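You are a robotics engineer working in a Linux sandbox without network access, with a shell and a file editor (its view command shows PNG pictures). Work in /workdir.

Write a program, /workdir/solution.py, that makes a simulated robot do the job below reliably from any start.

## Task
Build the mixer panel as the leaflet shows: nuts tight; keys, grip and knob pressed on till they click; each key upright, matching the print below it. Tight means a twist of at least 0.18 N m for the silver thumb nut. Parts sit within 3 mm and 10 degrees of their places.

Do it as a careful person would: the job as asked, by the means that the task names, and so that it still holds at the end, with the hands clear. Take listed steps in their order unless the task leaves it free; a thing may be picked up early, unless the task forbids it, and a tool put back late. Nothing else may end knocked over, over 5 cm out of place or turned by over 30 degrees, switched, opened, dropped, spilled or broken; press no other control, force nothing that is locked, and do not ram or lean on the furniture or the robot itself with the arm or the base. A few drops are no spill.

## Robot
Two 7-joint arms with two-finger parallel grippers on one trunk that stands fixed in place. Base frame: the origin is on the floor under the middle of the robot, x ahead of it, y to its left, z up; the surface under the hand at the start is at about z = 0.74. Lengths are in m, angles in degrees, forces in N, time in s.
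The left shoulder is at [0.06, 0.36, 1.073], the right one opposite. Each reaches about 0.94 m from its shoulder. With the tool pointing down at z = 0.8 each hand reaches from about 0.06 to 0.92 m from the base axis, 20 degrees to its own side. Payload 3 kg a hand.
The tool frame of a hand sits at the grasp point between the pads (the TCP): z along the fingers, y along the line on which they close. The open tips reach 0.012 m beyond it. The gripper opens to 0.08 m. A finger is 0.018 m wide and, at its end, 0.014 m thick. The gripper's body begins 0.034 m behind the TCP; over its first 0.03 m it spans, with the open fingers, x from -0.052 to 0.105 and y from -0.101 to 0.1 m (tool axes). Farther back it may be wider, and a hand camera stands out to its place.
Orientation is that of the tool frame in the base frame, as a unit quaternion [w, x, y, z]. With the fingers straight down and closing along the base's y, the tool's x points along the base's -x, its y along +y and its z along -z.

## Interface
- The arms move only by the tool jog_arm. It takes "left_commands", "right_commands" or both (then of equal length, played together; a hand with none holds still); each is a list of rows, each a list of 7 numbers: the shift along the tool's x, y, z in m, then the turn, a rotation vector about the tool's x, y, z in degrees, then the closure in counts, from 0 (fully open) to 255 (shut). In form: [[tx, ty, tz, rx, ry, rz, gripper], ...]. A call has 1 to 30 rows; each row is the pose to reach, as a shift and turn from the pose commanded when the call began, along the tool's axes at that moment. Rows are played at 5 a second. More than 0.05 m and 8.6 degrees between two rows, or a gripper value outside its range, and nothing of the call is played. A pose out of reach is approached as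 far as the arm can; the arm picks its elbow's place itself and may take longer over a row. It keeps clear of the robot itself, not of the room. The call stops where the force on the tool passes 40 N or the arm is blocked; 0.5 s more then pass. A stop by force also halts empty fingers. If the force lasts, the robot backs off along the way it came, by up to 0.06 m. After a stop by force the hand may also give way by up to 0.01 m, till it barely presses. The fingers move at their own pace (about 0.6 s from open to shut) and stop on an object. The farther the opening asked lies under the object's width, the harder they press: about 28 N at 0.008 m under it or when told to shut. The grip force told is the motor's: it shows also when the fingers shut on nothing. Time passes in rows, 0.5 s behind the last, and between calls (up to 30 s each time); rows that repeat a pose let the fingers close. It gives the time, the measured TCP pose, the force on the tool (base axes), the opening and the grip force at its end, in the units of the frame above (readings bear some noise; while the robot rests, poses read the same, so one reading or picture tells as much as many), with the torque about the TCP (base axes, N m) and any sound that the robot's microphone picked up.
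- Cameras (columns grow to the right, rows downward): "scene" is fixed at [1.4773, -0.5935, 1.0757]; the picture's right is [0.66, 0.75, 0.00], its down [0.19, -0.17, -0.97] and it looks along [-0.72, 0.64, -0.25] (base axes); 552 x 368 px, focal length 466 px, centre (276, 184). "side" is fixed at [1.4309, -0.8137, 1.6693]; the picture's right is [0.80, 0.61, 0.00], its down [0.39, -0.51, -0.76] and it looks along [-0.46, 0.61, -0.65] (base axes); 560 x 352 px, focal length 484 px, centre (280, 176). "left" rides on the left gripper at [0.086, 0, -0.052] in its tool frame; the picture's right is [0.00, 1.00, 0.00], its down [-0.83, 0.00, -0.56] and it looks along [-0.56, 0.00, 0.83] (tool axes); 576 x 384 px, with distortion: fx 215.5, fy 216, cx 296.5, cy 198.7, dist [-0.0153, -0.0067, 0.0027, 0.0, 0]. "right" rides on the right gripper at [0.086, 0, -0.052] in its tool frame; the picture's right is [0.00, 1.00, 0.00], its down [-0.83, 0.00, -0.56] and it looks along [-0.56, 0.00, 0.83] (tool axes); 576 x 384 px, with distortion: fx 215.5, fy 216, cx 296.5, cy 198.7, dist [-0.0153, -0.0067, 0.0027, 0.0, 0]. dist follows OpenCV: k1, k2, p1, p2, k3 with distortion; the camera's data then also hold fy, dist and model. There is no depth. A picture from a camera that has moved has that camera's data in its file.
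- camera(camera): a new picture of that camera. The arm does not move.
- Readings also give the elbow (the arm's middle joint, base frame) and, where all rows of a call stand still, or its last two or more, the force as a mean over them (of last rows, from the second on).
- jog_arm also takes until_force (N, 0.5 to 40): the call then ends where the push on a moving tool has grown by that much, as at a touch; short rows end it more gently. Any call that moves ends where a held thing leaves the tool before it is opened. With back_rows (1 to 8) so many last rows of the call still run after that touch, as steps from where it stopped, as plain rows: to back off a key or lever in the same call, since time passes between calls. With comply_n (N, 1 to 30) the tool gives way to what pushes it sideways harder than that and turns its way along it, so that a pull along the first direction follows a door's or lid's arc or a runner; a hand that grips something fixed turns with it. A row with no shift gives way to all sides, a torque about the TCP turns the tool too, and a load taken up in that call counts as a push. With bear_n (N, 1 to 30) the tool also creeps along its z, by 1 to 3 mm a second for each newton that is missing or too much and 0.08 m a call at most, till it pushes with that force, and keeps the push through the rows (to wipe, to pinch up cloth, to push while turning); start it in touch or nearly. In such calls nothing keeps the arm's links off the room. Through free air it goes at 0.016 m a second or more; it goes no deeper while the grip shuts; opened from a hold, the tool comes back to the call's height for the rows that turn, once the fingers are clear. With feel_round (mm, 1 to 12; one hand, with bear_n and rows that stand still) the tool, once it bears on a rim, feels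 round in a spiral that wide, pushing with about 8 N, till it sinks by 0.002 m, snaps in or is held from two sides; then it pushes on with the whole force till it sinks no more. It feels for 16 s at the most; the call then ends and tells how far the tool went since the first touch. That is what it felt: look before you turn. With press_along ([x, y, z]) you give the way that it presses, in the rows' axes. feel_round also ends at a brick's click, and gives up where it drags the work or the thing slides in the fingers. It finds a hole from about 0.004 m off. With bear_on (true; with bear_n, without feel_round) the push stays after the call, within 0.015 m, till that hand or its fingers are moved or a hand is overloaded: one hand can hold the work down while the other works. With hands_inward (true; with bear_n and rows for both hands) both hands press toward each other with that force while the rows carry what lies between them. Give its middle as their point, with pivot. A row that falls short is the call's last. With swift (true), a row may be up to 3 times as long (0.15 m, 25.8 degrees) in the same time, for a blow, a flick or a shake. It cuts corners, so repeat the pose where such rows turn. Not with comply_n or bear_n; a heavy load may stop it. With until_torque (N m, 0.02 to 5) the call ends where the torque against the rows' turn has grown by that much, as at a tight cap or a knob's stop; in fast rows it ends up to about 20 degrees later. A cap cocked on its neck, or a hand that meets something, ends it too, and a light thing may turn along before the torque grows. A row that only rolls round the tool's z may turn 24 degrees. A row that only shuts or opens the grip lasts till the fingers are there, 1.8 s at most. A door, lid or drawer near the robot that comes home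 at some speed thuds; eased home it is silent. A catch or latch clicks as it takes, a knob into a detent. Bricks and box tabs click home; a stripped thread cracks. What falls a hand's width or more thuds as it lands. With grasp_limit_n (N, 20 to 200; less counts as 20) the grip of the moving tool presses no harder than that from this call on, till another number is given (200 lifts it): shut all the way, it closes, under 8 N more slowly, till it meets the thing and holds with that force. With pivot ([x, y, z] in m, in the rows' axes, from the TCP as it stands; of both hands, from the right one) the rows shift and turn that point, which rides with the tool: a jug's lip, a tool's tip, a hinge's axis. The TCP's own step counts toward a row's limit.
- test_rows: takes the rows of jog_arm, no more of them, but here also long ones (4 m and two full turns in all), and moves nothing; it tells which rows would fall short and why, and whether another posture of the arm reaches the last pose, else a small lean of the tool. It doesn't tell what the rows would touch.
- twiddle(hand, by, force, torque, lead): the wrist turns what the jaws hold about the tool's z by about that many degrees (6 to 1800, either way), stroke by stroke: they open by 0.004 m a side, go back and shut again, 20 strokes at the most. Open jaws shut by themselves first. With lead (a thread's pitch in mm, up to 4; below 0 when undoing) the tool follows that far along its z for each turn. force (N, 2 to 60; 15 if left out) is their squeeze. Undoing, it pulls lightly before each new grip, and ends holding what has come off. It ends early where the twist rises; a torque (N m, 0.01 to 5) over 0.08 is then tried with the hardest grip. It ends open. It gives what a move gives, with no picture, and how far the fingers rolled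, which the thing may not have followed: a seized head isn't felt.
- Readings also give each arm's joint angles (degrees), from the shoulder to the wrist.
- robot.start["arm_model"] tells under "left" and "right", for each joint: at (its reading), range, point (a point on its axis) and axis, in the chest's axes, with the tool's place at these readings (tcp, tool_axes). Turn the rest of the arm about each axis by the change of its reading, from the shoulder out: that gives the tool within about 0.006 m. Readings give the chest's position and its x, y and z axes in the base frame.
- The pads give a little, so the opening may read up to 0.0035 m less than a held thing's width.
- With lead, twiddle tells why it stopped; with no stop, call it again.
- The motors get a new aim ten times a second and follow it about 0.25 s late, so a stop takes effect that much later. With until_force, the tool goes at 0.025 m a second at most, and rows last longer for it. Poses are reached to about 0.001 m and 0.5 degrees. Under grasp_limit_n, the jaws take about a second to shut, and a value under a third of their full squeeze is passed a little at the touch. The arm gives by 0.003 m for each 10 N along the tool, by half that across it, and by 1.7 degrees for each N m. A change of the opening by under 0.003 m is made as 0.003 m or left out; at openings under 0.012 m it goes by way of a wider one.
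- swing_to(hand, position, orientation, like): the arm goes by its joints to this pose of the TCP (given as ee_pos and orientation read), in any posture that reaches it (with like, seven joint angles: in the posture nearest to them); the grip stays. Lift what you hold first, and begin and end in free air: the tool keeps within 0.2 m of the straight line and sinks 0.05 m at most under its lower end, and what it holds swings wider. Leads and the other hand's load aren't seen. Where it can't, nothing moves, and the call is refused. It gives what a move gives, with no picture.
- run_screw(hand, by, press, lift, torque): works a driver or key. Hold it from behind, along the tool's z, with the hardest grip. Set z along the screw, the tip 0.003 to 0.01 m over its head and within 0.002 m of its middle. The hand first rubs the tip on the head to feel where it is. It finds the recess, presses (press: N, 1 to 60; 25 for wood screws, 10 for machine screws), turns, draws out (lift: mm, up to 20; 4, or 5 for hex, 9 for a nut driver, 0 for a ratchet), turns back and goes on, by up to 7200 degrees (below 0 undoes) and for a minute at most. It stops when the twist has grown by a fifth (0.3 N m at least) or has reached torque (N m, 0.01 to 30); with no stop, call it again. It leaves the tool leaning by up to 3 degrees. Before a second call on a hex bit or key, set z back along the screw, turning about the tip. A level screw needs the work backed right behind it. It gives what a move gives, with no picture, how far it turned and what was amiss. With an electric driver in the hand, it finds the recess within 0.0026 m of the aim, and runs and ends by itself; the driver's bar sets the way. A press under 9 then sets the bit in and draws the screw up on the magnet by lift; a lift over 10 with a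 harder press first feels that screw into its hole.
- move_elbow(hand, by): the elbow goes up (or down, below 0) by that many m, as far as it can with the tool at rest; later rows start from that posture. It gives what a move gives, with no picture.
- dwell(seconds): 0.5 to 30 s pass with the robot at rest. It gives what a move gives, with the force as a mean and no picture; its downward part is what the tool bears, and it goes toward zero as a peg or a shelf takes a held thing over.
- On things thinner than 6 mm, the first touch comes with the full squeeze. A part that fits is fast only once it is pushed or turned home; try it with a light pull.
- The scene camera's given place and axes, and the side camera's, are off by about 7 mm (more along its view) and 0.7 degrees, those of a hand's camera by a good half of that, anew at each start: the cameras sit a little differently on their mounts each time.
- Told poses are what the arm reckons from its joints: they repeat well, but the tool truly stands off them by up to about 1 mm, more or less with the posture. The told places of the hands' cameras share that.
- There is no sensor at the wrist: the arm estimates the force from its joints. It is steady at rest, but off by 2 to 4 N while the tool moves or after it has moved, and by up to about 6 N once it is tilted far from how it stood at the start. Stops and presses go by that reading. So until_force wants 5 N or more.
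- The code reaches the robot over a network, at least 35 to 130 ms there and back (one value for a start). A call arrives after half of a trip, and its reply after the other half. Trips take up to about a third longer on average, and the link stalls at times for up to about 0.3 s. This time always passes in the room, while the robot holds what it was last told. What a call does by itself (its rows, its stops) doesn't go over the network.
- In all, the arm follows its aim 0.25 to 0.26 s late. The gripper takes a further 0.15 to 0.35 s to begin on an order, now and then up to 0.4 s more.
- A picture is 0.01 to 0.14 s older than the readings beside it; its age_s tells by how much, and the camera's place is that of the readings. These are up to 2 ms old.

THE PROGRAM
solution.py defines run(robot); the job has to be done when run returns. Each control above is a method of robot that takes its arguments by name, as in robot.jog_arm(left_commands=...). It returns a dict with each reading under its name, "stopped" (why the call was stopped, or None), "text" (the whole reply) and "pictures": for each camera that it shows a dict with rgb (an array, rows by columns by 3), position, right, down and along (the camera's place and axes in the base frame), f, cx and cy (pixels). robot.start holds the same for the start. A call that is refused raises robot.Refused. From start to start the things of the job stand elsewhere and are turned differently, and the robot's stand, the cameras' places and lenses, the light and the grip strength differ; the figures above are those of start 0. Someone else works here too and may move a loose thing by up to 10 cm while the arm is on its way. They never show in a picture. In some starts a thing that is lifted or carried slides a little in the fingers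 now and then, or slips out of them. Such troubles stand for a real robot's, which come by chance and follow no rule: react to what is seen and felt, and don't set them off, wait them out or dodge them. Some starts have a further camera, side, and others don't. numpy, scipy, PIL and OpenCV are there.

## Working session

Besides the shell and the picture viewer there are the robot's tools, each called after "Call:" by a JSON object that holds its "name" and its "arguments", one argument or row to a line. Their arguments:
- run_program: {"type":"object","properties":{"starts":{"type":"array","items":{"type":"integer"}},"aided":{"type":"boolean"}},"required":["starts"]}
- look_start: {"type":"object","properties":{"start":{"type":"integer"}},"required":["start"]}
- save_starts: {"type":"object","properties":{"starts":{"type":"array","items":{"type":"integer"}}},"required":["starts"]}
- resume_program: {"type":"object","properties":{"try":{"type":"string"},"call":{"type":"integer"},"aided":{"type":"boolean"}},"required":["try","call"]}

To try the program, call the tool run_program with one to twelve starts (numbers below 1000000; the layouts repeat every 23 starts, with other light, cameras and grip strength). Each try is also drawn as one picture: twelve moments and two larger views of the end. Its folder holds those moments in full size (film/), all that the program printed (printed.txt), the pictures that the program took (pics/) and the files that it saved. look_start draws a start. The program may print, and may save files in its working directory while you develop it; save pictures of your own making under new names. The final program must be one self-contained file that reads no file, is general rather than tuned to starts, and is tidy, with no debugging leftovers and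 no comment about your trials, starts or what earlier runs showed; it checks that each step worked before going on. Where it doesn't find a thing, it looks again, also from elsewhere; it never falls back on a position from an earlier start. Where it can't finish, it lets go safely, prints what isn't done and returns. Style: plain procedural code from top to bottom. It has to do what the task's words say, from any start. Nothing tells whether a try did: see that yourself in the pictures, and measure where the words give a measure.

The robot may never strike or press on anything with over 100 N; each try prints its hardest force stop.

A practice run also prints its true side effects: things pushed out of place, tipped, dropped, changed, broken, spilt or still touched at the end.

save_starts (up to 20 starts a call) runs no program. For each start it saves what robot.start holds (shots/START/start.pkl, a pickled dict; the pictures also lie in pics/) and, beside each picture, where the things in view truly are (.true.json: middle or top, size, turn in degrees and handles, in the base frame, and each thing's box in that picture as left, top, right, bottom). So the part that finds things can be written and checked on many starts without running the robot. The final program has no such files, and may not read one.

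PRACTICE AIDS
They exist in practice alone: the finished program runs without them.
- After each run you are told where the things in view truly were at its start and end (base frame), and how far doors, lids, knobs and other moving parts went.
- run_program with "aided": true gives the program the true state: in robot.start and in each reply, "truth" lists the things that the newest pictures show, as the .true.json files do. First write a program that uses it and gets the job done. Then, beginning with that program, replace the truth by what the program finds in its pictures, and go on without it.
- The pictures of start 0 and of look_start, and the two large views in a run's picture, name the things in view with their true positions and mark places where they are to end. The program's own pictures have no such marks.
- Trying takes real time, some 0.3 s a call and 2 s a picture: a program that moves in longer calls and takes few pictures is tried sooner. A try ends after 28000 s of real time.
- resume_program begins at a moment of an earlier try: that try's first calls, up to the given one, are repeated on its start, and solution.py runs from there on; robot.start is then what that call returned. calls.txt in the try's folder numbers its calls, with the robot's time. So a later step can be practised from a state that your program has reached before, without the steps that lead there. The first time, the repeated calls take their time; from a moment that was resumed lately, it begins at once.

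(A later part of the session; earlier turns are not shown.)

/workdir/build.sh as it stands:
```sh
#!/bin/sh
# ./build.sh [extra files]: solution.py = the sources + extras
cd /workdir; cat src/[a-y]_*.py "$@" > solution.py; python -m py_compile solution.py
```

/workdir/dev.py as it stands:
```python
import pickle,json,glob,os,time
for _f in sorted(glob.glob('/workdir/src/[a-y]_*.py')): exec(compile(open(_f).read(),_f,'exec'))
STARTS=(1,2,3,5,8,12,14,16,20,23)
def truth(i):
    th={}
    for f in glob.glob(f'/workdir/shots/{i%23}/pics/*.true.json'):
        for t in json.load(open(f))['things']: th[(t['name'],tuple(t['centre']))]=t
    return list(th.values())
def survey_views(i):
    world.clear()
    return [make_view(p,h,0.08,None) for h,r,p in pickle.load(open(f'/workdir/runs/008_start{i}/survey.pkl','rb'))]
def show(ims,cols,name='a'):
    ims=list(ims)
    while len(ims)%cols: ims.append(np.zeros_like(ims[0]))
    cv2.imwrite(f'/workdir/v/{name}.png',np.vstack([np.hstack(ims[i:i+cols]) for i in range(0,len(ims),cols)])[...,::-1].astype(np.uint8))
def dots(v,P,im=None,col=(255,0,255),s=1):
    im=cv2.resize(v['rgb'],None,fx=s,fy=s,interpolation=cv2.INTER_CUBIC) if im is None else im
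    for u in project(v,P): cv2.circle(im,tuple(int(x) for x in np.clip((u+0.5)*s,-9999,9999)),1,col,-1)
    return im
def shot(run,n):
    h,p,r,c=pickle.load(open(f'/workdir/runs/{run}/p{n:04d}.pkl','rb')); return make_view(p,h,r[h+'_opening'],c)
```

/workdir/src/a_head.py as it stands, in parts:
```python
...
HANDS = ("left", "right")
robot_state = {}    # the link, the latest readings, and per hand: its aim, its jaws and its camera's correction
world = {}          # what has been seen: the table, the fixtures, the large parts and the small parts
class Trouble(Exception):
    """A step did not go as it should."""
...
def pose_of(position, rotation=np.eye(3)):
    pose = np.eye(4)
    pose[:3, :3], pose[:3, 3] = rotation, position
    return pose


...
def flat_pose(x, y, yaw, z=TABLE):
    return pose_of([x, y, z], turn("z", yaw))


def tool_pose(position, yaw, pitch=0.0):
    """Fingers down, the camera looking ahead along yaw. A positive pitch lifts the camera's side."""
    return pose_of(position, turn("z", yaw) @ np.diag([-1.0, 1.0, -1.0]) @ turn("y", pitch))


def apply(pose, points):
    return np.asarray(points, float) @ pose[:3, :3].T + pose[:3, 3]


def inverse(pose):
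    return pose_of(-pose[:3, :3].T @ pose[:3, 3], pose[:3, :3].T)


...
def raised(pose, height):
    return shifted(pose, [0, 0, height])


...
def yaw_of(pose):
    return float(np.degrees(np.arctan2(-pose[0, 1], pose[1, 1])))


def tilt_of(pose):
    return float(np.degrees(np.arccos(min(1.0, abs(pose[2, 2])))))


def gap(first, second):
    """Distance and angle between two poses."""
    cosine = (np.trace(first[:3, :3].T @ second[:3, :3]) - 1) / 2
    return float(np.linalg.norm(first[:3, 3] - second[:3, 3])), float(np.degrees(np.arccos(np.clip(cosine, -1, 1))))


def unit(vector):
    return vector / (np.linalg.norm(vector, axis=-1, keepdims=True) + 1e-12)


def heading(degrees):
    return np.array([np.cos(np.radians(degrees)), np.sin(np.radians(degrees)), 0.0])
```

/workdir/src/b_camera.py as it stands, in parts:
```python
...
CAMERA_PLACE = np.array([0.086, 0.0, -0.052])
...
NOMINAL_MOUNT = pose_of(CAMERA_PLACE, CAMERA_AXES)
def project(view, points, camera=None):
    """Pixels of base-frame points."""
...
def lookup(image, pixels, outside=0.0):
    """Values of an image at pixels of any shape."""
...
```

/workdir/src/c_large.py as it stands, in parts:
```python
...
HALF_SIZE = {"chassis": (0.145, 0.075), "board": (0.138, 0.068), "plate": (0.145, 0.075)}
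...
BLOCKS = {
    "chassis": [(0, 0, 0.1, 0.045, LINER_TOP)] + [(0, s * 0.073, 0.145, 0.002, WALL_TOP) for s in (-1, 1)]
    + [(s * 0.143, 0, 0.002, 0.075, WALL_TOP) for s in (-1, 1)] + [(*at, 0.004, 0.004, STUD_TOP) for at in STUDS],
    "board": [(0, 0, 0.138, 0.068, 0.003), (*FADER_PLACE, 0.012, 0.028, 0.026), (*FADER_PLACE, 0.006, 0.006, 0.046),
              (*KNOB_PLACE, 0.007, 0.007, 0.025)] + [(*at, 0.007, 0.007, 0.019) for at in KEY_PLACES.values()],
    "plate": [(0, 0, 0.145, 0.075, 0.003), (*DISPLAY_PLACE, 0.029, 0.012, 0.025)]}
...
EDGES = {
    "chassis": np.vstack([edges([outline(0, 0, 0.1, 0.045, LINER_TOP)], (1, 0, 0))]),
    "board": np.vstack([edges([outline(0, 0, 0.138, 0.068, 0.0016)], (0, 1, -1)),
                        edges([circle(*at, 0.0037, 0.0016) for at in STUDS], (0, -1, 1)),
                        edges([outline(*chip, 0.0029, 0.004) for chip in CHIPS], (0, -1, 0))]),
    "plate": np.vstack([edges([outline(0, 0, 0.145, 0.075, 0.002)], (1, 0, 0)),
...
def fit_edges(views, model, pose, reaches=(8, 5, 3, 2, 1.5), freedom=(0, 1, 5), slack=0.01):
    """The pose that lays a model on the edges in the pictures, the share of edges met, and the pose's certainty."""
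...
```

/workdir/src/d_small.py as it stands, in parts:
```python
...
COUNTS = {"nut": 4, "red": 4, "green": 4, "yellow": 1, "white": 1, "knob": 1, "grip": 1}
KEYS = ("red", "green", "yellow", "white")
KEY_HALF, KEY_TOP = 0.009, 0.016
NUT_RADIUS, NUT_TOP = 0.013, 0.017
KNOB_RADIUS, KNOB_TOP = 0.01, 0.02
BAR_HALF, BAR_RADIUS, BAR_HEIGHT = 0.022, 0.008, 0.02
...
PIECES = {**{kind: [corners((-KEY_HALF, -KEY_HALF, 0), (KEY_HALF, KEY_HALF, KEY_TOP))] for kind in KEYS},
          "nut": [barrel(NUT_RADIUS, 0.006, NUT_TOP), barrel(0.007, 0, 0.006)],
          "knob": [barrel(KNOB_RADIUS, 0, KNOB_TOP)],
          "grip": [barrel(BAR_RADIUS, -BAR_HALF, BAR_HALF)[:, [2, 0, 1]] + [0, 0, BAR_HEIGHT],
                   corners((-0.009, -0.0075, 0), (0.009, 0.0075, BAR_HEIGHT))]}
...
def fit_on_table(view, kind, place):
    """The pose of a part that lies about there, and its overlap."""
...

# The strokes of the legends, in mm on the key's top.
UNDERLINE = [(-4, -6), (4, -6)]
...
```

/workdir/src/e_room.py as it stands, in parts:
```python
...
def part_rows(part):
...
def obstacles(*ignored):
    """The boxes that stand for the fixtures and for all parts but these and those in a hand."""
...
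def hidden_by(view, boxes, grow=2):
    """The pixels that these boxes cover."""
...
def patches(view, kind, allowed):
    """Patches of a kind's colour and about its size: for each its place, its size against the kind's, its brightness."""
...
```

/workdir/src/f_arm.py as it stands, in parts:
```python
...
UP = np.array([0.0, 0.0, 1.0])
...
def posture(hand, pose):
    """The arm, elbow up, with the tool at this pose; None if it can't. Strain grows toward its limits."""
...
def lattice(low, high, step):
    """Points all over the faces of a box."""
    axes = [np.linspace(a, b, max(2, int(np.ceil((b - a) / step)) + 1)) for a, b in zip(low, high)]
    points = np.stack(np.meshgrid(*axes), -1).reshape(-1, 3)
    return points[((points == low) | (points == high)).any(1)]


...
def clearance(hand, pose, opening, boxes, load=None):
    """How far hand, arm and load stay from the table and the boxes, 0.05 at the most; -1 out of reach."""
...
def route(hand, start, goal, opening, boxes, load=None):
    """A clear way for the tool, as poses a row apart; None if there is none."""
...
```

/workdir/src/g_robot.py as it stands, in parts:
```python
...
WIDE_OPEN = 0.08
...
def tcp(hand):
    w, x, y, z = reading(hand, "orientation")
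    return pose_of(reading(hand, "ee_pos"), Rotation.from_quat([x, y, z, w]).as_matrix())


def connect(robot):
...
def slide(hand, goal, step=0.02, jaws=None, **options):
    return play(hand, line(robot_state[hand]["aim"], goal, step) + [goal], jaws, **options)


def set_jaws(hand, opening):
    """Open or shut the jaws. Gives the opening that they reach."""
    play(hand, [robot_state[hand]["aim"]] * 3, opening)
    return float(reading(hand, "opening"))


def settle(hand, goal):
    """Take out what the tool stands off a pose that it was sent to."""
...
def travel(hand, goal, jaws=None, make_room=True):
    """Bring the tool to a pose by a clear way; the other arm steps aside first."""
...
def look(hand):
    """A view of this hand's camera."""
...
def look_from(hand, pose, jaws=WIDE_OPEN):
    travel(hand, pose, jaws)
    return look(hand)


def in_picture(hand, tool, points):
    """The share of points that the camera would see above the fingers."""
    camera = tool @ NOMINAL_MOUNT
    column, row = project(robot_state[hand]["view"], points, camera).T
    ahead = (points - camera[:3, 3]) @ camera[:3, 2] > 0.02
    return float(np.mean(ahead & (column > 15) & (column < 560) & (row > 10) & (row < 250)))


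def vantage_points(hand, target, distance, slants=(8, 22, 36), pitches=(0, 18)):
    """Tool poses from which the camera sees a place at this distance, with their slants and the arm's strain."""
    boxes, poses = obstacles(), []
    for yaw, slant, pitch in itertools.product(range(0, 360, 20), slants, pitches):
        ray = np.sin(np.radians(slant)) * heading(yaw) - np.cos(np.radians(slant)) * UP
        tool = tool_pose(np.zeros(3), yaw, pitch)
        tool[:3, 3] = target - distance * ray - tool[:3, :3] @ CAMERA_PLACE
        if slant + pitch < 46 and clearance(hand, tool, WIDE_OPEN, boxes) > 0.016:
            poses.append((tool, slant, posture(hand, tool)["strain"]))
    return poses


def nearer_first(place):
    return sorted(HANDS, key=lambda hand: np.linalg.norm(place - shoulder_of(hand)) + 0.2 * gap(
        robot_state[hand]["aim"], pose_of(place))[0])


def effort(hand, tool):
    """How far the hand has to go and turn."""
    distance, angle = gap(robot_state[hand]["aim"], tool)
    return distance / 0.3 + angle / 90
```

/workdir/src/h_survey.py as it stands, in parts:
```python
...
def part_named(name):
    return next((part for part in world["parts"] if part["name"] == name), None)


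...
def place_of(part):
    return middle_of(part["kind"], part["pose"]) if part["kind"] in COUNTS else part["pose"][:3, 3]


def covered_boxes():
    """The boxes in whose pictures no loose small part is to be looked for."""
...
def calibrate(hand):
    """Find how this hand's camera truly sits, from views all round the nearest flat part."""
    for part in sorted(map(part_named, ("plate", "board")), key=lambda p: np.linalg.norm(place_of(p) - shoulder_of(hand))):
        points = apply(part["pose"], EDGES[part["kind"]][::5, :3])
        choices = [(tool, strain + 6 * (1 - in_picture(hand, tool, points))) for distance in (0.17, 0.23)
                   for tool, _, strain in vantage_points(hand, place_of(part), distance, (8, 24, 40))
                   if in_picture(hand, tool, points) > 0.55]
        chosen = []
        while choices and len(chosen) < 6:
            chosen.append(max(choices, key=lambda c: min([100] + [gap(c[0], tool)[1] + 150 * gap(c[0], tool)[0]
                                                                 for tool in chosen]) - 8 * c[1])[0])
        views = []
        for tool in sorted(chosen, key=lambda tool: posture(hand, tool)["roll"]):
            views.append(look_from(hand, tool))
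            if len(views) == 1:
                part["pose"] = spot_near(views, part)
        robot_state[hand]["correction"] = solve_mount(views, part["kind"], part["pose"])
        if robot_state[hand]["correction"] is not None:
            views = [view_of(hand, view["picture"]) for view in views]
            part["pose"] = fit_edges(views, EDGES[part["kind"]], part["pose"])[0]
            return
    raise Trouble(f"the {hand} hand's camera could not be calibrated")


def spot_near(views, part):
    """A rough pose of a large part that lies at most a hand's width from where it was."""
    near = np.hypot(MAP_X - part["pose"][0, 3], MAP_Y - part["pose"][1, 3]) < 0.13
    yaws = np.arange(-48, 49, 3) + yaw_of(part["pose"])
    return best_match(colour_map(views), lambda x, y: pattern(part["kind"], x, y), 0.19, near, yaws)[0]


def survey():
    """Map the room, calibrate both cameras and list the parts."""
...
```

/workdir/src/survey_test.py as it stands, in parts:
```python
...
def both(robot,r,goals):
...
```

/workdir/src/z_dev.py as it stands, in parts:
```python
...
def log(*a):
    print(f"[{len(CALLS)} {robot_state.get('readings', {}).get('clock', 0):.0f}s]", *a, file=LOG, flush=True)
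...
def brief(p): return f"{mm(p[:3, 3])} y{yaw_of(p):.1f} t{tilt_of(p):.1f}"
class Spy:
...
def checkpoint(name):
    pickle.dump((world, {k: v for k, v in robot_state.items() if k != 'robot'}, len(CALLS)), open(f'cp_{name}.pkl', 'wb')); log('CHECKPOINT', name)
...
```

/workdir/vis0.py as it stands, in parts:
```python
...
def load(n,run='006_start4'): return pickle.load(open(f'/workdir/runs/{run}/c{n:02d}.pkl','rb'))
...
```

View /workdir/v/a.png

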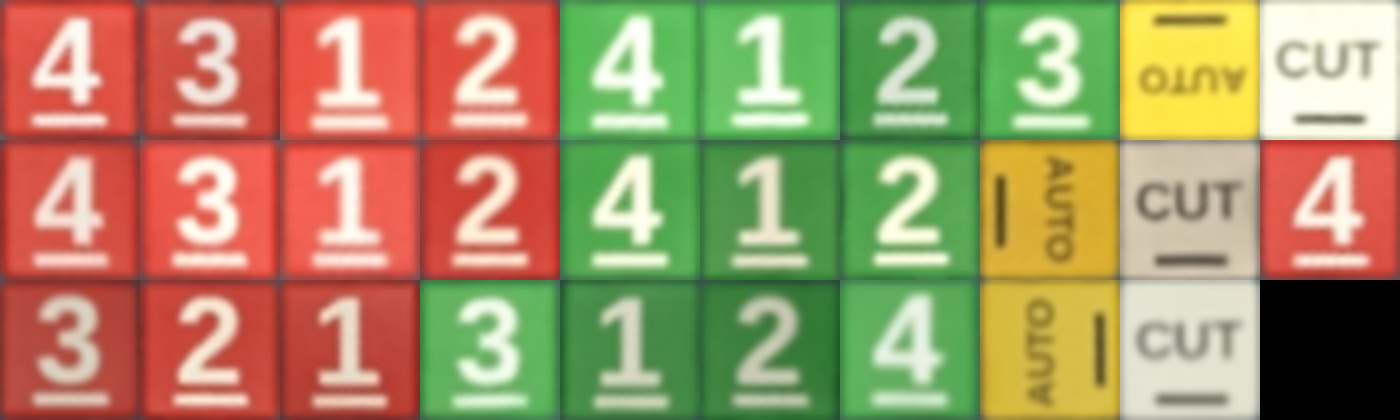

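```bash
cd /workdir; python - <<'E'
s=open('src/d_small.py').read()
a=s.index("# The strokes of the legends")
s=s[:a]+'''# The strokes of the legends, in mm on the key's top; a word counts as one faint stroke.
UNDERLINE = [(-4, -6.4), (4, -6.4)]
DIGITS = {"1": [(-2.7, 4.3), (0.3, 6), (0.3, -3.6), (-2.8, -3.6), (3.2, -3.6)],
          "2": [(-2.8, 3.8), (-2, 5.5), (0, 6), (2, 5.5), (2.6, 3.6), (1.5, 1.5), (-1.8, -1.3), (-2.9, -3.6), (3.2, -3.6)],
          "3": [(-2.8, 4), (-1.8, 5.7), (0, 6), (2, 5.4), (2.4, 3.6), (1.4, 1.9), (-0.8, 1.3), (1.6, 0.8), (2.7, -1.2),
                (2, -3.2), (0, -3.8), (-2, -3.3), (-3, -1.8)],
          "4": [(1.6, -4), (1.6, 6), (1, 6), (-3.6, -1.4), (3.7, -1.4)]}
WORD = [(-5, 1.3), (5, 1.3)]


def sketch(*strokes):
    """A blurred picture, 15 mm square, of strokes given with their widths and strengths."""
    canvas = np.zeros((150, 150), np.float32)
    for points, width, strength in strokes:
        cv2.polylines(canvas, [(np.array(points) * [10, -10] + 75).astype(np.int32)], False, strength, int(width * 10))
    return cv2.GaussianBlur(cv2.resize(canvas, (30, 30), interpolation=cv2.INTER_AREA), (0, 0), 1.0)


LEGENDS = {**{kind: {f"{kind} {digit}": sketch((UNDERLINE, 1.3, 1), (stroke, 1.7, 1)) for digit, stroke in DIGITS.items()}
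              for kind in ("red", "green")},
           **{kind: {kind: sketch((UNDERLINE, 1.3, 1), (WORD, 4.2, 0.4))} for kind in ("yellow", "white")},
           "nut": {"nut": sketch(([(0, 0), (0, 0)], 6, 1))}}


def read_top(view, kind, pose):
    """What the top of a key or nut shows: its name, its pose with the legend upright, and how well that matches."""
    steps = np.arange(-16.5, 17) * 0.0005
    x, y = np.meshgrid(steps, -steps)
    points = np.stack([x, y, np.full_like(x, NUT_TOP if kind == "nut" else KEY_TOP)], -1)
    readings = []
    for quarter in range(4):
        turned = pose @ flat_pose(0, 0, 90 * quarter, 0)
        top = lookup(view["smooth"], project(view, apply(turned, points)))
        ink = top[..., 2] if kind in ("red", "green") else -top[..., 0]
        readings += [(name, turned, float(cv2.matchTemplate(np.ascontiguousarray(ink), legend, cv2.TM_CCOEFF_NORMED).max()))
                     for name, legend in LEGENDS[kind].items()]
    return max(readings, key=lambda entry: entry[2])
'''
open('src/d_small.py','w').write(s)
s=open('src/g_robot.py').read()
a=s.index("def vantage_points"); b=s.index("def nearer_first")
s=s[:a]+'''def vantage_points(hand, target, distances):
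    """Tool poses from which the camera sees a place, each with the slant of that sight and the arm's strain."""
    boxes, poses = obstacles(), []
    for yaw, ahead, pitch, distance in itertools.product(range(0, 360, 20), (6, 22, 38), (-18, 0, 18, 35), distances):
        ray = np.sin(np.radians(ahead - pitch)) * heading(yaw) - np.cos(np.radians(ahead - pitch)) * UP
        tool = tool_pose(np.zeros(3), yaw, pitch)
        tool[:3, 3] = target - distance * ray - tool[:3, :3] @ CAMERA_PLACE
        if clearance(hand, tool, WIDE_OPEN, boxes) > 0.012:
            poses.append((tool, abs(ahead - pitch), posture(hand, tool)["strain"] + abs(pitch) / 60))
    return poses


'''+s[b:]
open('src/g_robot.py','w').write(s)
s=open('src/h_survey.py').read()
s=s.replace('''for distance in (0.17, 0.23)
                   for tool, _, strain in vantage_points(hand, place_of(part), distance, (8, 24, 40))
                   if in_picture(hand, tool, points) > 0.55]''','''
                   for tool, _, strain in vantage_points(hand, place_of(part), (0.17, 0.24))
                   if in_picture(hand, tool, points) > 0.55]''').replace("points))) \n","points)))\n")
open('src/h_survey.py','w').write(s)
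E
cat > src/i_inspect.py <<'E'


# ---------------------------------------------------------------- looking at one part

class Moved(Trouble):
    """A part is not where it was."""


def measure_small(view, part):
    """Enter a loose small part's exact pose and its name."""
    kinds = ("nut", "white") if part["kind"] == "nut" and not part["exact"] else (part["kind"],)
    allowed = (view["free"] > 0) & ~hidden_by(view, covered_boxes(), 0)
    places = [place for place, _, _ in patches(view, part["kind"], allowed)
              if np.linalg.norm((place - place_of(part))[:2]) < 0.025]
    best = None
    for place, kind in itertools.product(places or [place_of(part)], kinds):
        pose, overlap = fit_on_table(view, kind, place)
        name, pose, match = read_top(view, kind, pose) if kind in LEGENDS else (kind, pose, 1.0)
        if overlap > 0.78 and match > 0.6 and (best is None or overlap + match > best[0]):
            best = (overlap + match, {"kind": kind, "name": name, "pose": pose, "exact": True})
    if best is None:
        raise Moved(f"a {part['name'] or part['kind']} part is not where it was")
    part.update(best[1])


def measure_large(view, part):
    """Enter the exact pose of a large part that lies on the table."""
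    for guess in (lambda: part["pose"], lambda: spot_near([view], part)):
        pose, share, _ = fit_edges([view], EDGES[part["kind"]], guess(), (12, 8, 5, 3, 2, 1.5))
        if share > 0.55:
            part["pose"] = pose
            return
    raise Moved(f"the {part['name']} is not where it was")


def best_vantage(part, hands=HANDS, near=None):
    """A hand and a tool pose for a close look at a part, best near a given pose of the tool."""
    small = part["kind"] in COUNTS
    points = apply(part["pose"], np.vstack(PIECES[part["kind"]]) if small else EDGES[part["kind"]][::4, :3])
    for distances in ((0.125,), (0.17, 0.22)) if small else ((0.15, 0.21), (0.28,)):
        choices = [(slant / 15 + strain + 8 * (1 - in_picture(hand, tool, points))
                    + (effort(hand, tool) if near is None else gap(near, tool)[1] / 25), hand, tool)
                   for hand in hands for tool, slant, strain in vantage_points(hand, place_of(part), distances)]
        if choices:
            return min(choices, key=lambda choice: choice[0])[1:]
    raise Trouble(f"no hand gets a look at the {part['name'] or part['kind']}")


def inspect(part, hands=HANDS, near=None):
    view = look_from(*best_vantage(part, hands, near))
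    (measure_small if part["kind"] in COUNTS else measure_large)(view, part)
    return view


def find_front(chassis):
    """Turn the chassis' frame so that the orange stripe is on its front wall."""
    along = np.linspace(-0.12, 0.12, 25)
    walls = [apply(chassis["pose"], np.c_[along, np.full(25, 0.075 * side), np.full(25, 0.006)]) for side in (-1, 1)]
    choices = []
    for hand, (number, wall) in itertools.product(HANDS, enumerate(walls)):
        outward = chassis["pose"][:3, 1] * (2 * number - 1)
        for target in (wall[5], wall[19]):
            for tool, _, strain in vantage_points(hand, target, (0.17, 0.26)):
                facing = unit((tool @ NOMINAL_MOUNT)[:3, 3] - target) @ outward
                if facing > 0.3:
                    choices.append((strain + effort(hand, tool) - 5 * min(facing, 0.6) - 4 * in_picture(hand, tool, wall),
                                    hand, number, tool))
    bare = [0, 0]
    while choices:
        _, hand, number, tool = min(choices, key=lambda choice: choice[0])
        view = look_from(hand, tool)
        strip = np.stack([walls[number] + [0, 0, z] for z in np.arange(-0.008, 0.018, 0.001)])
        tint = lookup(view["tint"], project(view, strip))
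        in_sight = lookup(view["free"], project(view, strip)).min(0) > 0.99
        orange = ((tint[..., 0] > 0.9) & (tint[..., 1] < 0.7 * tint[..., 0])).any(0)[in_sight]
        dark = (np.median(tint[10:20, :, 2], 0) < -0.2)[in_sight]
        bare[number] += in_sight.sum() > 10 and dark.mean() > 0.7 and orange.mean() < 0.2
        if in_sight.sum() > 6 and orange.mean() > 0.6:
            front = number
        elif bare[number] >= 2 or bare[number] and all(choice[2] == number for choice in choices):
            front = 1 - number
        else:
            others = [choice for choice in choices if choice[2] != number]
            choices = others + [(cost + 3, *rest) for cost, *rest in choices if rest[1] == number and gap(rest[2], tool)[1] > 30]
            continue
        chassis["pose"] = chassis["pose"] @ flat_pose(0, 0, 180 * front, 0)
        return
    raise Trouble("the chassis' front can't be told")
E
cat > src/j_carry.py <<'E'


# ---------------------------------------------------------------- planning to carry a part

PITCHES = (0, -11, 11, -20, 22, 34, 45)
PLAY = 0.006    # how much wider than a part the jaws open to let it go


def is_upright(pose):
    return pose[2, 2] > 0.9


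def holds(kind, pose):
    """The ways to hold a part: the tool's pose in the part's frame, the width between the pads, and a cost."""
    def hold(point, yaw, pitch, depth=0.006):
        return tool_pose(point, yaw, pitch) @ pose_of([0, 0, -depth])
    if kind == "grip" and not is_upright(pose):
        return [(hold([0, 0, BAR_HEIGHT], yaw, pitch, 0.0075), 2 * BAR_HALF, abs(pitch - 90) / 30)
                for yaw in (90, -90) for pitch in (67, 79, 90, 101, 112, 124, 135, -67, -79, -90)]
    if kind == "chassis":
        sides = [((x, side * 0.0735, 0.016), yaw, 0.003, 0.6 + abs(x) / 0.05) for side in (-1, 1)
                 for x in (-0.09, -0.045, 0, 0.045, 0.09) for yaw in (0, 180)] \
            + [((side * 0.1435, y, 0.016), yaw, 0.003, 2.5) for side in (-1, 1) for y in (-0.02, 0.02) for yaw in (90, -90)]
    elif kind == "board":
        sides = [((0.048, -0.006, 0.013), yaw, 0.024, 0) for yaw in (90, -90)]
    elif kind == "plate":
        sides = [((-0.008, 0.05, 0.013), yaw, 0.024, 0) for yaw in (0, 180)]
    elif kind == "grip":
        sides = [((0, 0, BAR_HEIGHT - 0.002), yaw, 2 * BAR_HALF if yaw % 180 else 2 * BAR_RADIUS, 0.5 * (yaw % 180 == 0))
                 for yaw in (0, 90, 180, 270)]
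    elif kind in KEYS:
        sides = [((0, 0, 0.012), yaw, 2 * KEY_HALF, 0) for yaw in (0, 90, 180, 270)]
    else:
        sides = [((0, 0, 0.013), 0, 2 * (NUT_RADIUS if kind == "nut" else KNOB_RADIUS), 0)]
    return [(hold(point, yaw, pitch), width, cost + abs(pitch) / 15) for point, yaw, width, cost in sides for pitch in PITCHES]


def spins(kind, pose):
    """The poses that a part can't be told from."""
    step = {"nut": 15, "knob": 15}.get(kind, 360)
    return [pose @ flat_pose(0, 0, yaw, 0) for yaw in range(0, 360, step)]


def easiest(hand, poses, hold, opening, boxes, count=1):
    """Of these poses of a part, the ones at which the hand holds it with the least strain: (cost, pose)."""
    arms = [(posture(hand, pose @ hold), pose) for pose in poses]
    found = []
    for strain, pose in sorted(((arm["strain"] + abs(arm["roll"]) / 200, pose) for arm, pose in arms if arm), key=lambda e: e[0]):
        room = clearance(hand, pose @ hold, opening, boxes)
        if room > 0.0005 and all(clearance(hand, raised(pose @ hold, up), opening, boxes) > 0.0005 for up in (0.02, 0.05)):
            found.append((strain + 0.002 / min(room, 0.006), pose))
            if len(found) == count:
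                break
    return found


def plan_carry(part, pose, targets, steepest=90, hands=HANDS):
    """The best way to take a part from a pose to one of the targets; None if no hand can do both."""
    boxes = obstacles(part)
    own = np.array(part_rows({**part, "pose": pose}) if part["kind"] in BLOCKS else []).reshape(-1, 8)
    best = None
    for hold, width, cost in sorted(holds(part["kind"], pose), key=lambda entry: entry[2]):
        for hand in hands:
            if best is not None and cost > best["cost"] or tilt_of(targets[0] @ hold) > steepest:
                continue
            for first, source in easiest(hand, spins(part["kind"], pose), hold, width + 0.011, np.vstack([boxes, own])):
                for second, target in easiest(hand, targets, hold, width + PLAY, boxes):
                    if best is None or cost + first + second < best["cost"]:
                        best = {"hand": hand, "hold": hold, "width": width, "source": source, "target": target,
                                "cost": cost + first + second}
    return best


# ---------------------------------------------------------------- taking and putting down

def shape_points(kind):
    """Points all over a part's underside and flanks."""
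    if kind in COUNTS:
        return np.vstack([piece[::max(1, len(piece) // 16)] for piece in PIECES[kind]])
    half = np.array(HALF_SIZE[kind])
    return lattice((*-half, 0), (*half, 0.002), 0.016)


def take(part, plan):
    """Look at the part once more, grip it as planned and lift it a little."""
    hand, hold, width = plan["hand"], plan["hold"], plan["width"]
    expected = place_of(part)
    inspect(part, [hand], plan["source"] @ hold)
    source = min(spins(part["kind"], part["pose"]), key=lambda pose: gap(pose, plan["source"])[1])
    if np.linalg.norm(place_of(part) - expected) > 0.005 or gap(source, plan["source"])[1] > 12:
        raise Moved(f"the {part['name']} is not where it was")
    tool = source @ hold
    roomy = clearance(hand, tool, width + 0.02, np.vstack([obstacles(part)])) > 0.002 and part["kind"] != "board"
    travel(hand, raised(tool, 0.03), width + (0.02 if roomy else 0.011))
    if slide(hand, tool, 0.005, until_force=14)["stopped"]:
        slide(hand, raised(tcp(hand), 0.04))
        raise Moved(f"something is in the way at the {part['name']}")
    settle(hand, tool)
    opening = set_jaws(hand, max(0.0, width - 0.012))
    if not width - 0.005 < opening < width + 0.003 or opening < 0.0005:
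        set_jaws(hand, width + 0.02)
        slide(hand, raised(tool, 0.04))
        raise Moved(f"the {part['name']} is not between the fingers")
    part.update(held=hand, in_hand=inverse(tcp(hand)) @ source)
    robot_state[hand]["load"] = apply(part["in_hand"], shape_points(part["kind"]))
    slide(hand, raised(tool, 0.03), 0.01)


def let_go(part, width):
    """Open the jaws and draw the hand up and away."""
    hand = part["held"]
    part.update(held=None, pose=tcp(hand) @ part["in_hand"])
    robot_state[hand]["load"] = None
    set_jaws(hand, width + PLAY)
    slide(hand, raised(robot_state[hand]["aim"], 0.035), 0.012)
E
cat > x1.py <<'E'
def run(robot):
    connect(Spy(robot))
    try:
        survey(); checkpoint('survey')
        c = part_named('chassis'); inspect(c); find_front(c); log('chassis', brief(c['pose'])); checkpoint('front')
        plan = plan_carry(c, c['pose'], [c['pose']]); log(plan and (plan['hand'], brief(plan['hold']), plan['cost']))
        take(c, plan); h = plan['hand']
        for up in (0.0, 0.03):
            slide(h, raised(robot_state[h]['aim'], up)); robot_state['robot'].dwell(seconds=1.5); v = look(h)
            p, s, _ = fit_edges([v], EDGES['chassis'], v['tool'] @ c['in_hand'], (25, 16, 10, 5, 3, 2, 1.5), range(6)); log('in hand', brief(p), s)
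        slide(h, plan['source'] @ plan['hold'], 0.005, until_force=15); let_go(c, 0.012)
    except Exception: log(traceback.format_exc()); print(traceback.format_exc())
E
cat > t1.py <<'E'
from dev import *
for i in (0,1,4):
    world.clear(); o=[]
    for n,k,p in pickle.load(open(f'runs/009_start{i}/close.pkl','rb')):
        v=shot(f'009_start{i}',n)
        for kk in ((k,) if k!='nut' else ('nut','white')):
            if kk in LEGENDS: r=read_top(v,kk,fit_on_table(v,kk,p)[0]); o.append(f"{r[0]} {yaw_of(r[1]):.0f} {r[2]:.2f}")
    print(i,'; '.join(o))
E
python t1.py; ./build.sh src/z_dev.py x1.py
```

```text
0 red 4 138 0.95; red 3 153 0.94; red 1 114 0.97; red 2 177 0.96; green 4 154 0.97; green 1 -115 0.96; green 2 -141 0.93; green 3 46 0.97; yellow -155 0.87; nut -178 0.96; white -149 0.35; nut 4 0.18; white -103 0.78; nut 91 0.98; white 121 0.29; nut 92 0.98; white -119 0.28; nut 1 0.97; white 1 0.33
1 red 4 158 0.96; red 3 11 0.95; red 1 -96 0.95; red 2 -155 0.94; green 4 -172 0.96; green 1 -117 0.96; green 2 -54 0.93; yellow -30 0.88; nut 86 0.95; white -154 0.36; nut 89 0.95; white 151 0.36; nut 173 0.29; white -7 0.78; nut 179 0.98; white -119 0.33; nut -1 0.99; white -151 0.30
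4 red 4 -88 0.95; red 3 82 0.95; red 2 -34 0.94; red 1 -149 0.95; green 3 -138 0.96; green 1 9 0.98; green 2 -139 0.95; green 4 -163 0.97; yellow 81 0.87; nut -88 0.99; white -149 0.30; nut -88 0.99; white 124 0.26; nut -176 0.99; white 173 0.31; nut -92 0.31; white 180 0.82; nut -89 0.99; white -151 0.30
```

Call:
{"name": "run_program", "arguments": {
  "starts": [0,12,5]
}}

```text
start 0: the program ran to its end; ended at 131 s after 64 calls; force stops 1, the hardest at 40 N; side effects: none; picture: runs/010_start0/film.png
truly, at the start (base frame, m): panel chassis middle [0.771, 0.117, 0.76], turned 91.0 degrees; circuit board middle [0.87, -0.233, 0.763], turned 46.0 degrees; face plate middle [0.888, 0.472, 0.752], turned 136.0 degrees; silver thumb nut middle [0.542, 0.353, 0.748], turned -43.0 degrees; silver thumb nut middle [0.571, 0.087, 0.748], turned 155.0 degrees; silver thumb nut middle [0.65, 0.301, 0.748], turned -2.0 degrees; silver thumb nut middle [0.533, 0.487, 0.748], turned 114.0 degrees; red key cap middle [0.632, -0.089, 0.748], turned 114.0 degrees; red key cap middle [0.565, -0.214, 0.748], turned 177.0 degrees; red key cap middle [0.589, 0.031, 0.748], turned 153.0 degrees; red key cap middle [0.634, 0.081, 0.748], turned 138.0 degrees; green key cap middle [0.635, -0.041, 0.748], turned -115.0 degrees; green key cap middle [0.569, 0.203, 0.748], turned -141.0 degrees; green key cap middle [0.604, -0.357, 0.748], turned 45.0 degrees; green key cap middle [0.612, -0.185, 0.748], turned 154.0 degrees; white key cap middle [0.632, -0.141, 0.748], turned -104.0 degrees
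truly, at the end (base frame, m): panel chassis middle [0.765, 0.117, 0.76], turned 91.0 degrees; circuit board middle [0.87, -0.233, 0.763], turned 46.0 degrees; face plate middle [0.888, 0.472, 0.752], turned 136.0 degrees; silver thumb nut middle [0.542, 0.353, 0.748], turned -43.0 degrees; silver thumb nut middle [0.571, 0.087, 0.748], turned 155.0 degrees; silver thumb nut middle [0.65, 0.301, 0.748], turned -2.0 degrees; silver thumb nut middle [0.533, 0.487, 0.748], turned 114.0 degrees; red key cap middle [0.632, -0.089, 0.748], turned 114.0 degrees; red key cap middle [0.565, -0.214, 0.748], turned 177.0 degrees; red key cap middle [0.589, 0.031, 0.748], turned 153.0 degrees; red key cap middle [0.634, 0.081, 0.748], turned 138.0 degrees; green key cap middle [0.635, -0.041, 0.748], turned -115.0 degrees; green key cap middle [0.569, 0.203, 0.748], turned -141.0 degrees; green key cap middle [0.604, -0.357, 0.748], turned 45.0 degrees; green key cap middle [0.612, -0.185, 0.748], turned 154.0 degrees; white key cap middle [0.632, -0.141, 0.748], turned -104.0 degrees

start 12: the program ran to its end; ended at 39 s after 21 calls; force stops 0; side effects: none; picture: runs/010_start12/film.png
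truly, at the start (base frame, m): panel chassis middle [0.843, 0.074, 0.76], turned 79.0 degrees; circuit board middle [0.956, -0.282, 0.763], turned -100.0 degrees; face plate middle [0.917, 0.419, 0.752], turned -101.0 degrees; silver thumb nut middle [0.68, 0.353, 0.748], turned -3.0 degrees; silver thumb nut middle [0.666, 0.104, 0.748], turned 114.0 degrees; silver thumb nut middle [0.622, 0.169, 0.748], turned -25.0 degrees; silver thumb nut middle [0.687, 0.165, 0.748], turned -98.0 degrees; red key cap middle [0.756, -0.146, 0.748], turned 106.0 degrees; red key cap middle [0.785, -0.285, 0.748], turned 9.0 degrees; red key cap middle [0.59, -0.174, 0.748], turned -10.0 degrees; red key cap middle [0.693, -0.301, 0.748], turned -150.0 degrees; green key cap middle [0.762, -0.364, 0.748], turned -20.0 degrees; green key cap middle [0.677, -0.065, 0.748], turned -71.0 degrees; green key cap middle [0.692, -0.404, 0.748], turned -84.0 degrees; green key cap middle [0.61, 0.043, 0.748], turned -165.0 degrees; white key cap middle [0.671, -0.257, 0.748], turned -71.0 degrees
truly, at the end (base frame, m): panel chassis middle [0.843, 0.074, 0.76], turned 79.0 degrees; circuit board middle [0.956, -0.282, 0.763], turned -100.0 degrees; face plate middle [0.917, 0.419, 0.752], turned -101.0 degrees; silver thumb nut middle [0.68, 0.353, 0.748], turned -3.0 degrees; silver thumb nut middle [0.666, 0.104, 0.748], turned 114.0 degrees; silver thumb nut middle [0.622, 0.169, 0.748], turned -25.0 degrees; silver thumb nut middle [0.687, 0.165, 0.748], turned -98.0 degrees; red key cap middle [0.756, -0.146, 0.748], turned 106.0 degrees; red key cap middle [0.785, -0.285, 0.748], turned 9.0 degrees; red key cap middle [0.59, -0.174, 0.748], turned -10.0 degrees; red key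 cap middle [0.693, -0.301, 0.748], turned -150.0 degrees; green key cap middle [0.762, -0.364, 0.748], turned -20.0 degrees; green key cap middle [0.677, -0.065, 0.748], turned -71.0 degrees; green key cap middle [0.692, -0.404, 0.748], turned -84.0 degrees; green key cap middle [0.61, 0.043, 0.748], turned -165.0 degrees; white key cap middle [0.671, -0.257, 0.748], turned -71.0 degrees
Traceback (most recent call last):
  File "solution.py", line 1373, in run
    survey(); checkpoint('survey')
    ~~~~~~^^
  File "solution.py", line 1129, in survey
    calibrate(hand)
    ~~~~~~~~~^^^^^^
  File "solution.py", line 1101, in calibrate
    views.append(look_from(hand, tool))
                 ~~~~~~~~~^^^^^^^^^^^^
  File "solution.py", line 976, in look_from
    travel(hand, pose, jaws)
    ~~~~~~^^^^^^^^^^^^^^^^^^
  File "solution.py", line 950, in travel
    raise Trouble(f"the {hand} hand finds no clear way")
<run_path>.Trouble: the right hand finds no clear way

start 5: the program ran to its end; ended at 69 s after 37 calls; force stops 0; side effects: none; picture: runs/010_start5/film.png
truly, at the start (base frame, m): panel chassis middle [0.907, 0.075, 0.76], turned 17.0 degrees; circuit board middle [0.933, -0.268, 0.763], turned 124.0 degrees; face plate middle [0.899, 0.412, 0.752], turned 107.0 degrees; silver thumb nut middle [0.693, 0.19, 0.748], turned -174.0 degrees; silver thumb nut middle [0.683, 0.136, 0.748], turned -152.0 degrees; silver thumb nut middle [0.694, -0.072, 0.748], turned 77.0 degrees; silver thumb nut middle [0.633, 0.372, 0.748], turned 36.0 degrees; red key cap middle [0.59, -0.304, 0.748], turned 134.0 degrees; red key cap middle [0.727, -0.428, 0.748], turned 7.0 degrees; red key cap middle [0.596, 0.063, 0.748], turned 136.0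 degrees; red key cap middle [0.683, -0.167, 0.748], turned 178.0 degrees; green key cap middle [0.754, -0.08, 0.748], turned 122.0 degrees; green key cap middle [0.591, 0.14, 0.748], turned 166.0 degrees; green key cap middle [0.614, -0.202, 0.748], turned 137.0 degrees; green key cap middle [0.684, -0.346, 0.748], turned -61.0 degrees; white key cap middle [0.733, -0.122, 0.748], turned -143.0 degrees
truly, at the end (base frame, m): panel chassis middle [0.907, 0.075, 0.76], turned 17.0 degrees; circuit board middle [0.933, -0.268, 0.763], turned 124.0 degrees; face plate middle [0.899, 0.412, 0.752], turned 107.0 degrees; silver thumb nut middle [0.693, 0.19, 0.748], turned -174.0 degrees; silver thumb nut middle [0.683, 0.136, 0.748], turned -152.0 degrees; silver thumb nut middle [0.694, -0.072, 0.748], turned 77.0 degrees; silver thumb nut middle [0.633, 0.372, 0.748], turned 36.0 degrees; red key cap middle [0.59, -0.304, 0.748], turned 134.0 degrees; red key cap middle [0.727, -0.428, 0.748], turned 7.0 degrees; red key cap middle [0.596, 0.063, 0.748], turned 136.0 degrees; red key cap middle [0.683, -0.167, 0.748], turned 178.0 degrees; green key cap middle [0.754, -0.08, 0.748], turned 122.0 degrees; green key cap middle [0.591, 0.14, 0.748], turned 166.0 degrees; green key cap middle [0.614, -0.202, 0.748], turned 137.0 degrees; green key cap middle [0.684, -0.346, 0.748], turned -61.0 degrees; white key cap middle [0.733, -0.122, 0.748], turned -143.0 degrees
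Traceback (most recent call last):
  File "solution.py", line 1374, in run
    c = part_named('chassis'); inspect(c); find_front(c); log('chassis', brief(c['pose'])); checkpoint('front')
                               ~~~~~~~^^^
  File "solution.py", line 1182, in inspect
    view = look_from(*best_vantage(part, hands, near))
  File "solution.py", line 976, in look_from
    travel(hand, pose, jaws)
    ~~~~~~^^^^^^^^^^^^^^^^^^
  File "solution.py", line 950, in travel
    raise Trouble(f"the {hand} hand finds no clear way")
<run_path>.Trouble: the left hand finds no clear way
```

```bash
cd /workdir
sed -n '/CHECKPOINT survey/,$p' runs/010_start0/log.txt | cut -c1-230; grep -B3 Traceback runs/010_start12/log.txt | cut -c1-150; cat runs/010_start0/calls.txt | tail -3
```

```text
[37 68s] CHECKPOINT survey
[38 68s] jog_arm left 30 inspect/look_from/travel  [709.5, 222.3, 896.9] F [-0.6, -0.8, 0.7] o 0.0799 0.0  
[39 77s] jog_arm left 19 inspect/look_from/travel  [711.5, 114.9, 897.1] F [-1.2, -0.1, 0.9] o 0.0799 0.0  
[40 82s] move_elbow left 0 inspect/look_from/travel {'by': 0.03297930513590397} [711.6, 114.9, 896.7] F [0.1, -1.1, 0.9] o 0.0799 0.0  
       
[41 83s] camera left run/inspect/look_from/look
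[42 83s] jog_arm left 25 look_from/travel/travel  [499.9, 500.0, 1100.7] F [0.1, -0.3, 0.2] o 0.0799 0.1  
[43 90s] jog_arm right 18 find_front/look_from/travel  [624.8, 46.6, 899.1] F [-0.1, -0.3, 2.3] o 0.0799 0.0  
[44 94s] camera right run/find_front/look_from/look
[45 94s] jog_arm right 18 look_from/travel/travel  [499.8, -500.2, 1100.1] F [-1.0, 0.3, -0.7] o 0.0799 0.1  
[46 99s] jog_arm left 25 find_front/look_from/travel  [838.6, 189.6, 829.5] F [0.0, 0.6, 0.5] o 0.0799 0.0  
[47 105s] camera left run/find_front/look_from/look
[48 105s] jog_arm left 19 find_front/look_from/travel  [608.8, 121.9, 868.6] F [-1.6, -0.4, 2.3] o 0.0799 0.0  
[49 109s] camera left run/find_front/look_from/look
[49 109s] chassis [772.1, 118.1, 740.0] y91.2 t0.0
[49 109s] CHECKPOINT front
[49 109s] ('left', '[0.0, 73.5, 22.0] y180.0 t0.0', np.float64(2.1845294772191077))
[50 109s] jog_arm left 7 inspect/look_from/travel  [773.4, 110.9, 882.9] F [-2.1, -0.3, 1.6] o 0.0799 0.0  
[51 112s] camera left take/inspect/look_from/look
[52 112s] jog_arm left 5 run/take/travel  [699.3, 115.4, 792.5] F [-0.9, 0.0, 0.6] o 0.0231 0.2  
[53 113s] jog_arm left 8 run/take/slide {'until_force': 14} [699.2, 115.4, 762.1] F [-0.6, -0.5, 1.5] o 0.0231 0.1  
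       left joints allow a turn about the tool's z of: [170.0, -210.0]
[54 116s] jog_arm left 3 run/take/set_jaws  [699.0, 115.5, 761.8] F [-3.3, -0.6, 1.7] o 0.003 28.1  
[55 117s] jog_arm left 5 run/take/slide  [698.8, 116.0, 791.6] F [-2.9, 0.5, -9.8] o 0.0059 28.2  
[56 119s] jog_arm left 2 <module>/run/slide  [698.9, 116.0, 791.9] F [-3.3, 0.9, -9.5] o 0.0059 27.9  
[57 120s] dwell right 0 _run_module_as_main/_run_code/<module> {'seconds': 1.5} [499.6, -499.7, 1100.0] F [0.7, -1.8, 1.0] o 0.0799 0.0  
       
[58 120s] camera left _run_code/<module>/run/look
[58 120s] in hand [748.3, 165.3, 809.5] y95.2 t13.6 0.4827586206896552
[59 120s] jog_arm left 3 <module>/run/slide  [700.0, 115.6, 823.1] F [-1.8, 0.0, 0.8] o 0.0 22.1 STOP stopped in row 3 (left hand): the held thing left the tool; the commanded pose is now the measured one {'stopped in row 3 (left 
       left joints allow a turn about the tool's z of: [170.0, -210.0] | stopped in row 3 (left hand): the held thing left the tool; the commanded pose is now the measured one
[60 123s] dwell right 0 _run_module_as_main/_run_code/<module> {'seconds': 1.5} [499.4, -499.7, 1100.1] F [-1.3, -1.2, -0.6] o 0.0799 0.0  
       
[61 123s] camera left _run_code/<module>/run/look
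[61 123s] in hand [752.4, 126.4, 831.7] y96.7 t21.0 0.4444444444444444
[62 123s] jog_arm left 14 <module>/run/slide {'until_force': 15} [698.6, 116.9, 778.5] F [-1.4, -0.2, 2.0] o 0.0 22.0 STOP stopped in row 11 (left hand): the force on the tool passed its limit at 40 N (the readings are from after 
       left joints allow a turn about the tool's z of: [170.0, -210.0] | stops so far: 1, the hardest at 40 N | stopped in row 11 (left hand): the force on the tool passed its limit at 40 N (the readings are from after the stop); 
[63 128s] jog_arm left 3 run/let_go/set_jaws  [698.8, 116.9, 778.5] F [-1.0, -0.4, 1.2] o 0.0182 0.0  {'stops so far': '1, the hardest at 40 N'}
[64 130s] jog_arm left 4 run/let_go/slide  [699.2, 116.8, 813.3] F [-1.1, 0.0, 1.2] o 0.0182 0.1  {'stops so far': '1, the hardest at 40 N'}
[19 36s] camera right survey/calibrate/look_from/look
[20 36s] jog_arm right 6 calibrate/look_from/travel  [882.8, -219.5, 851.1] F [-1.3, -1.0, -1.6] o 0.0802 0.1  
[21 38s] camera right survey/calibrate/look_from/look
[21 38s] Traceback (most recent call last):
62 128.4 s jog_arm
63 129.8 s jog_arm
64 131.2 s jog_arm
```

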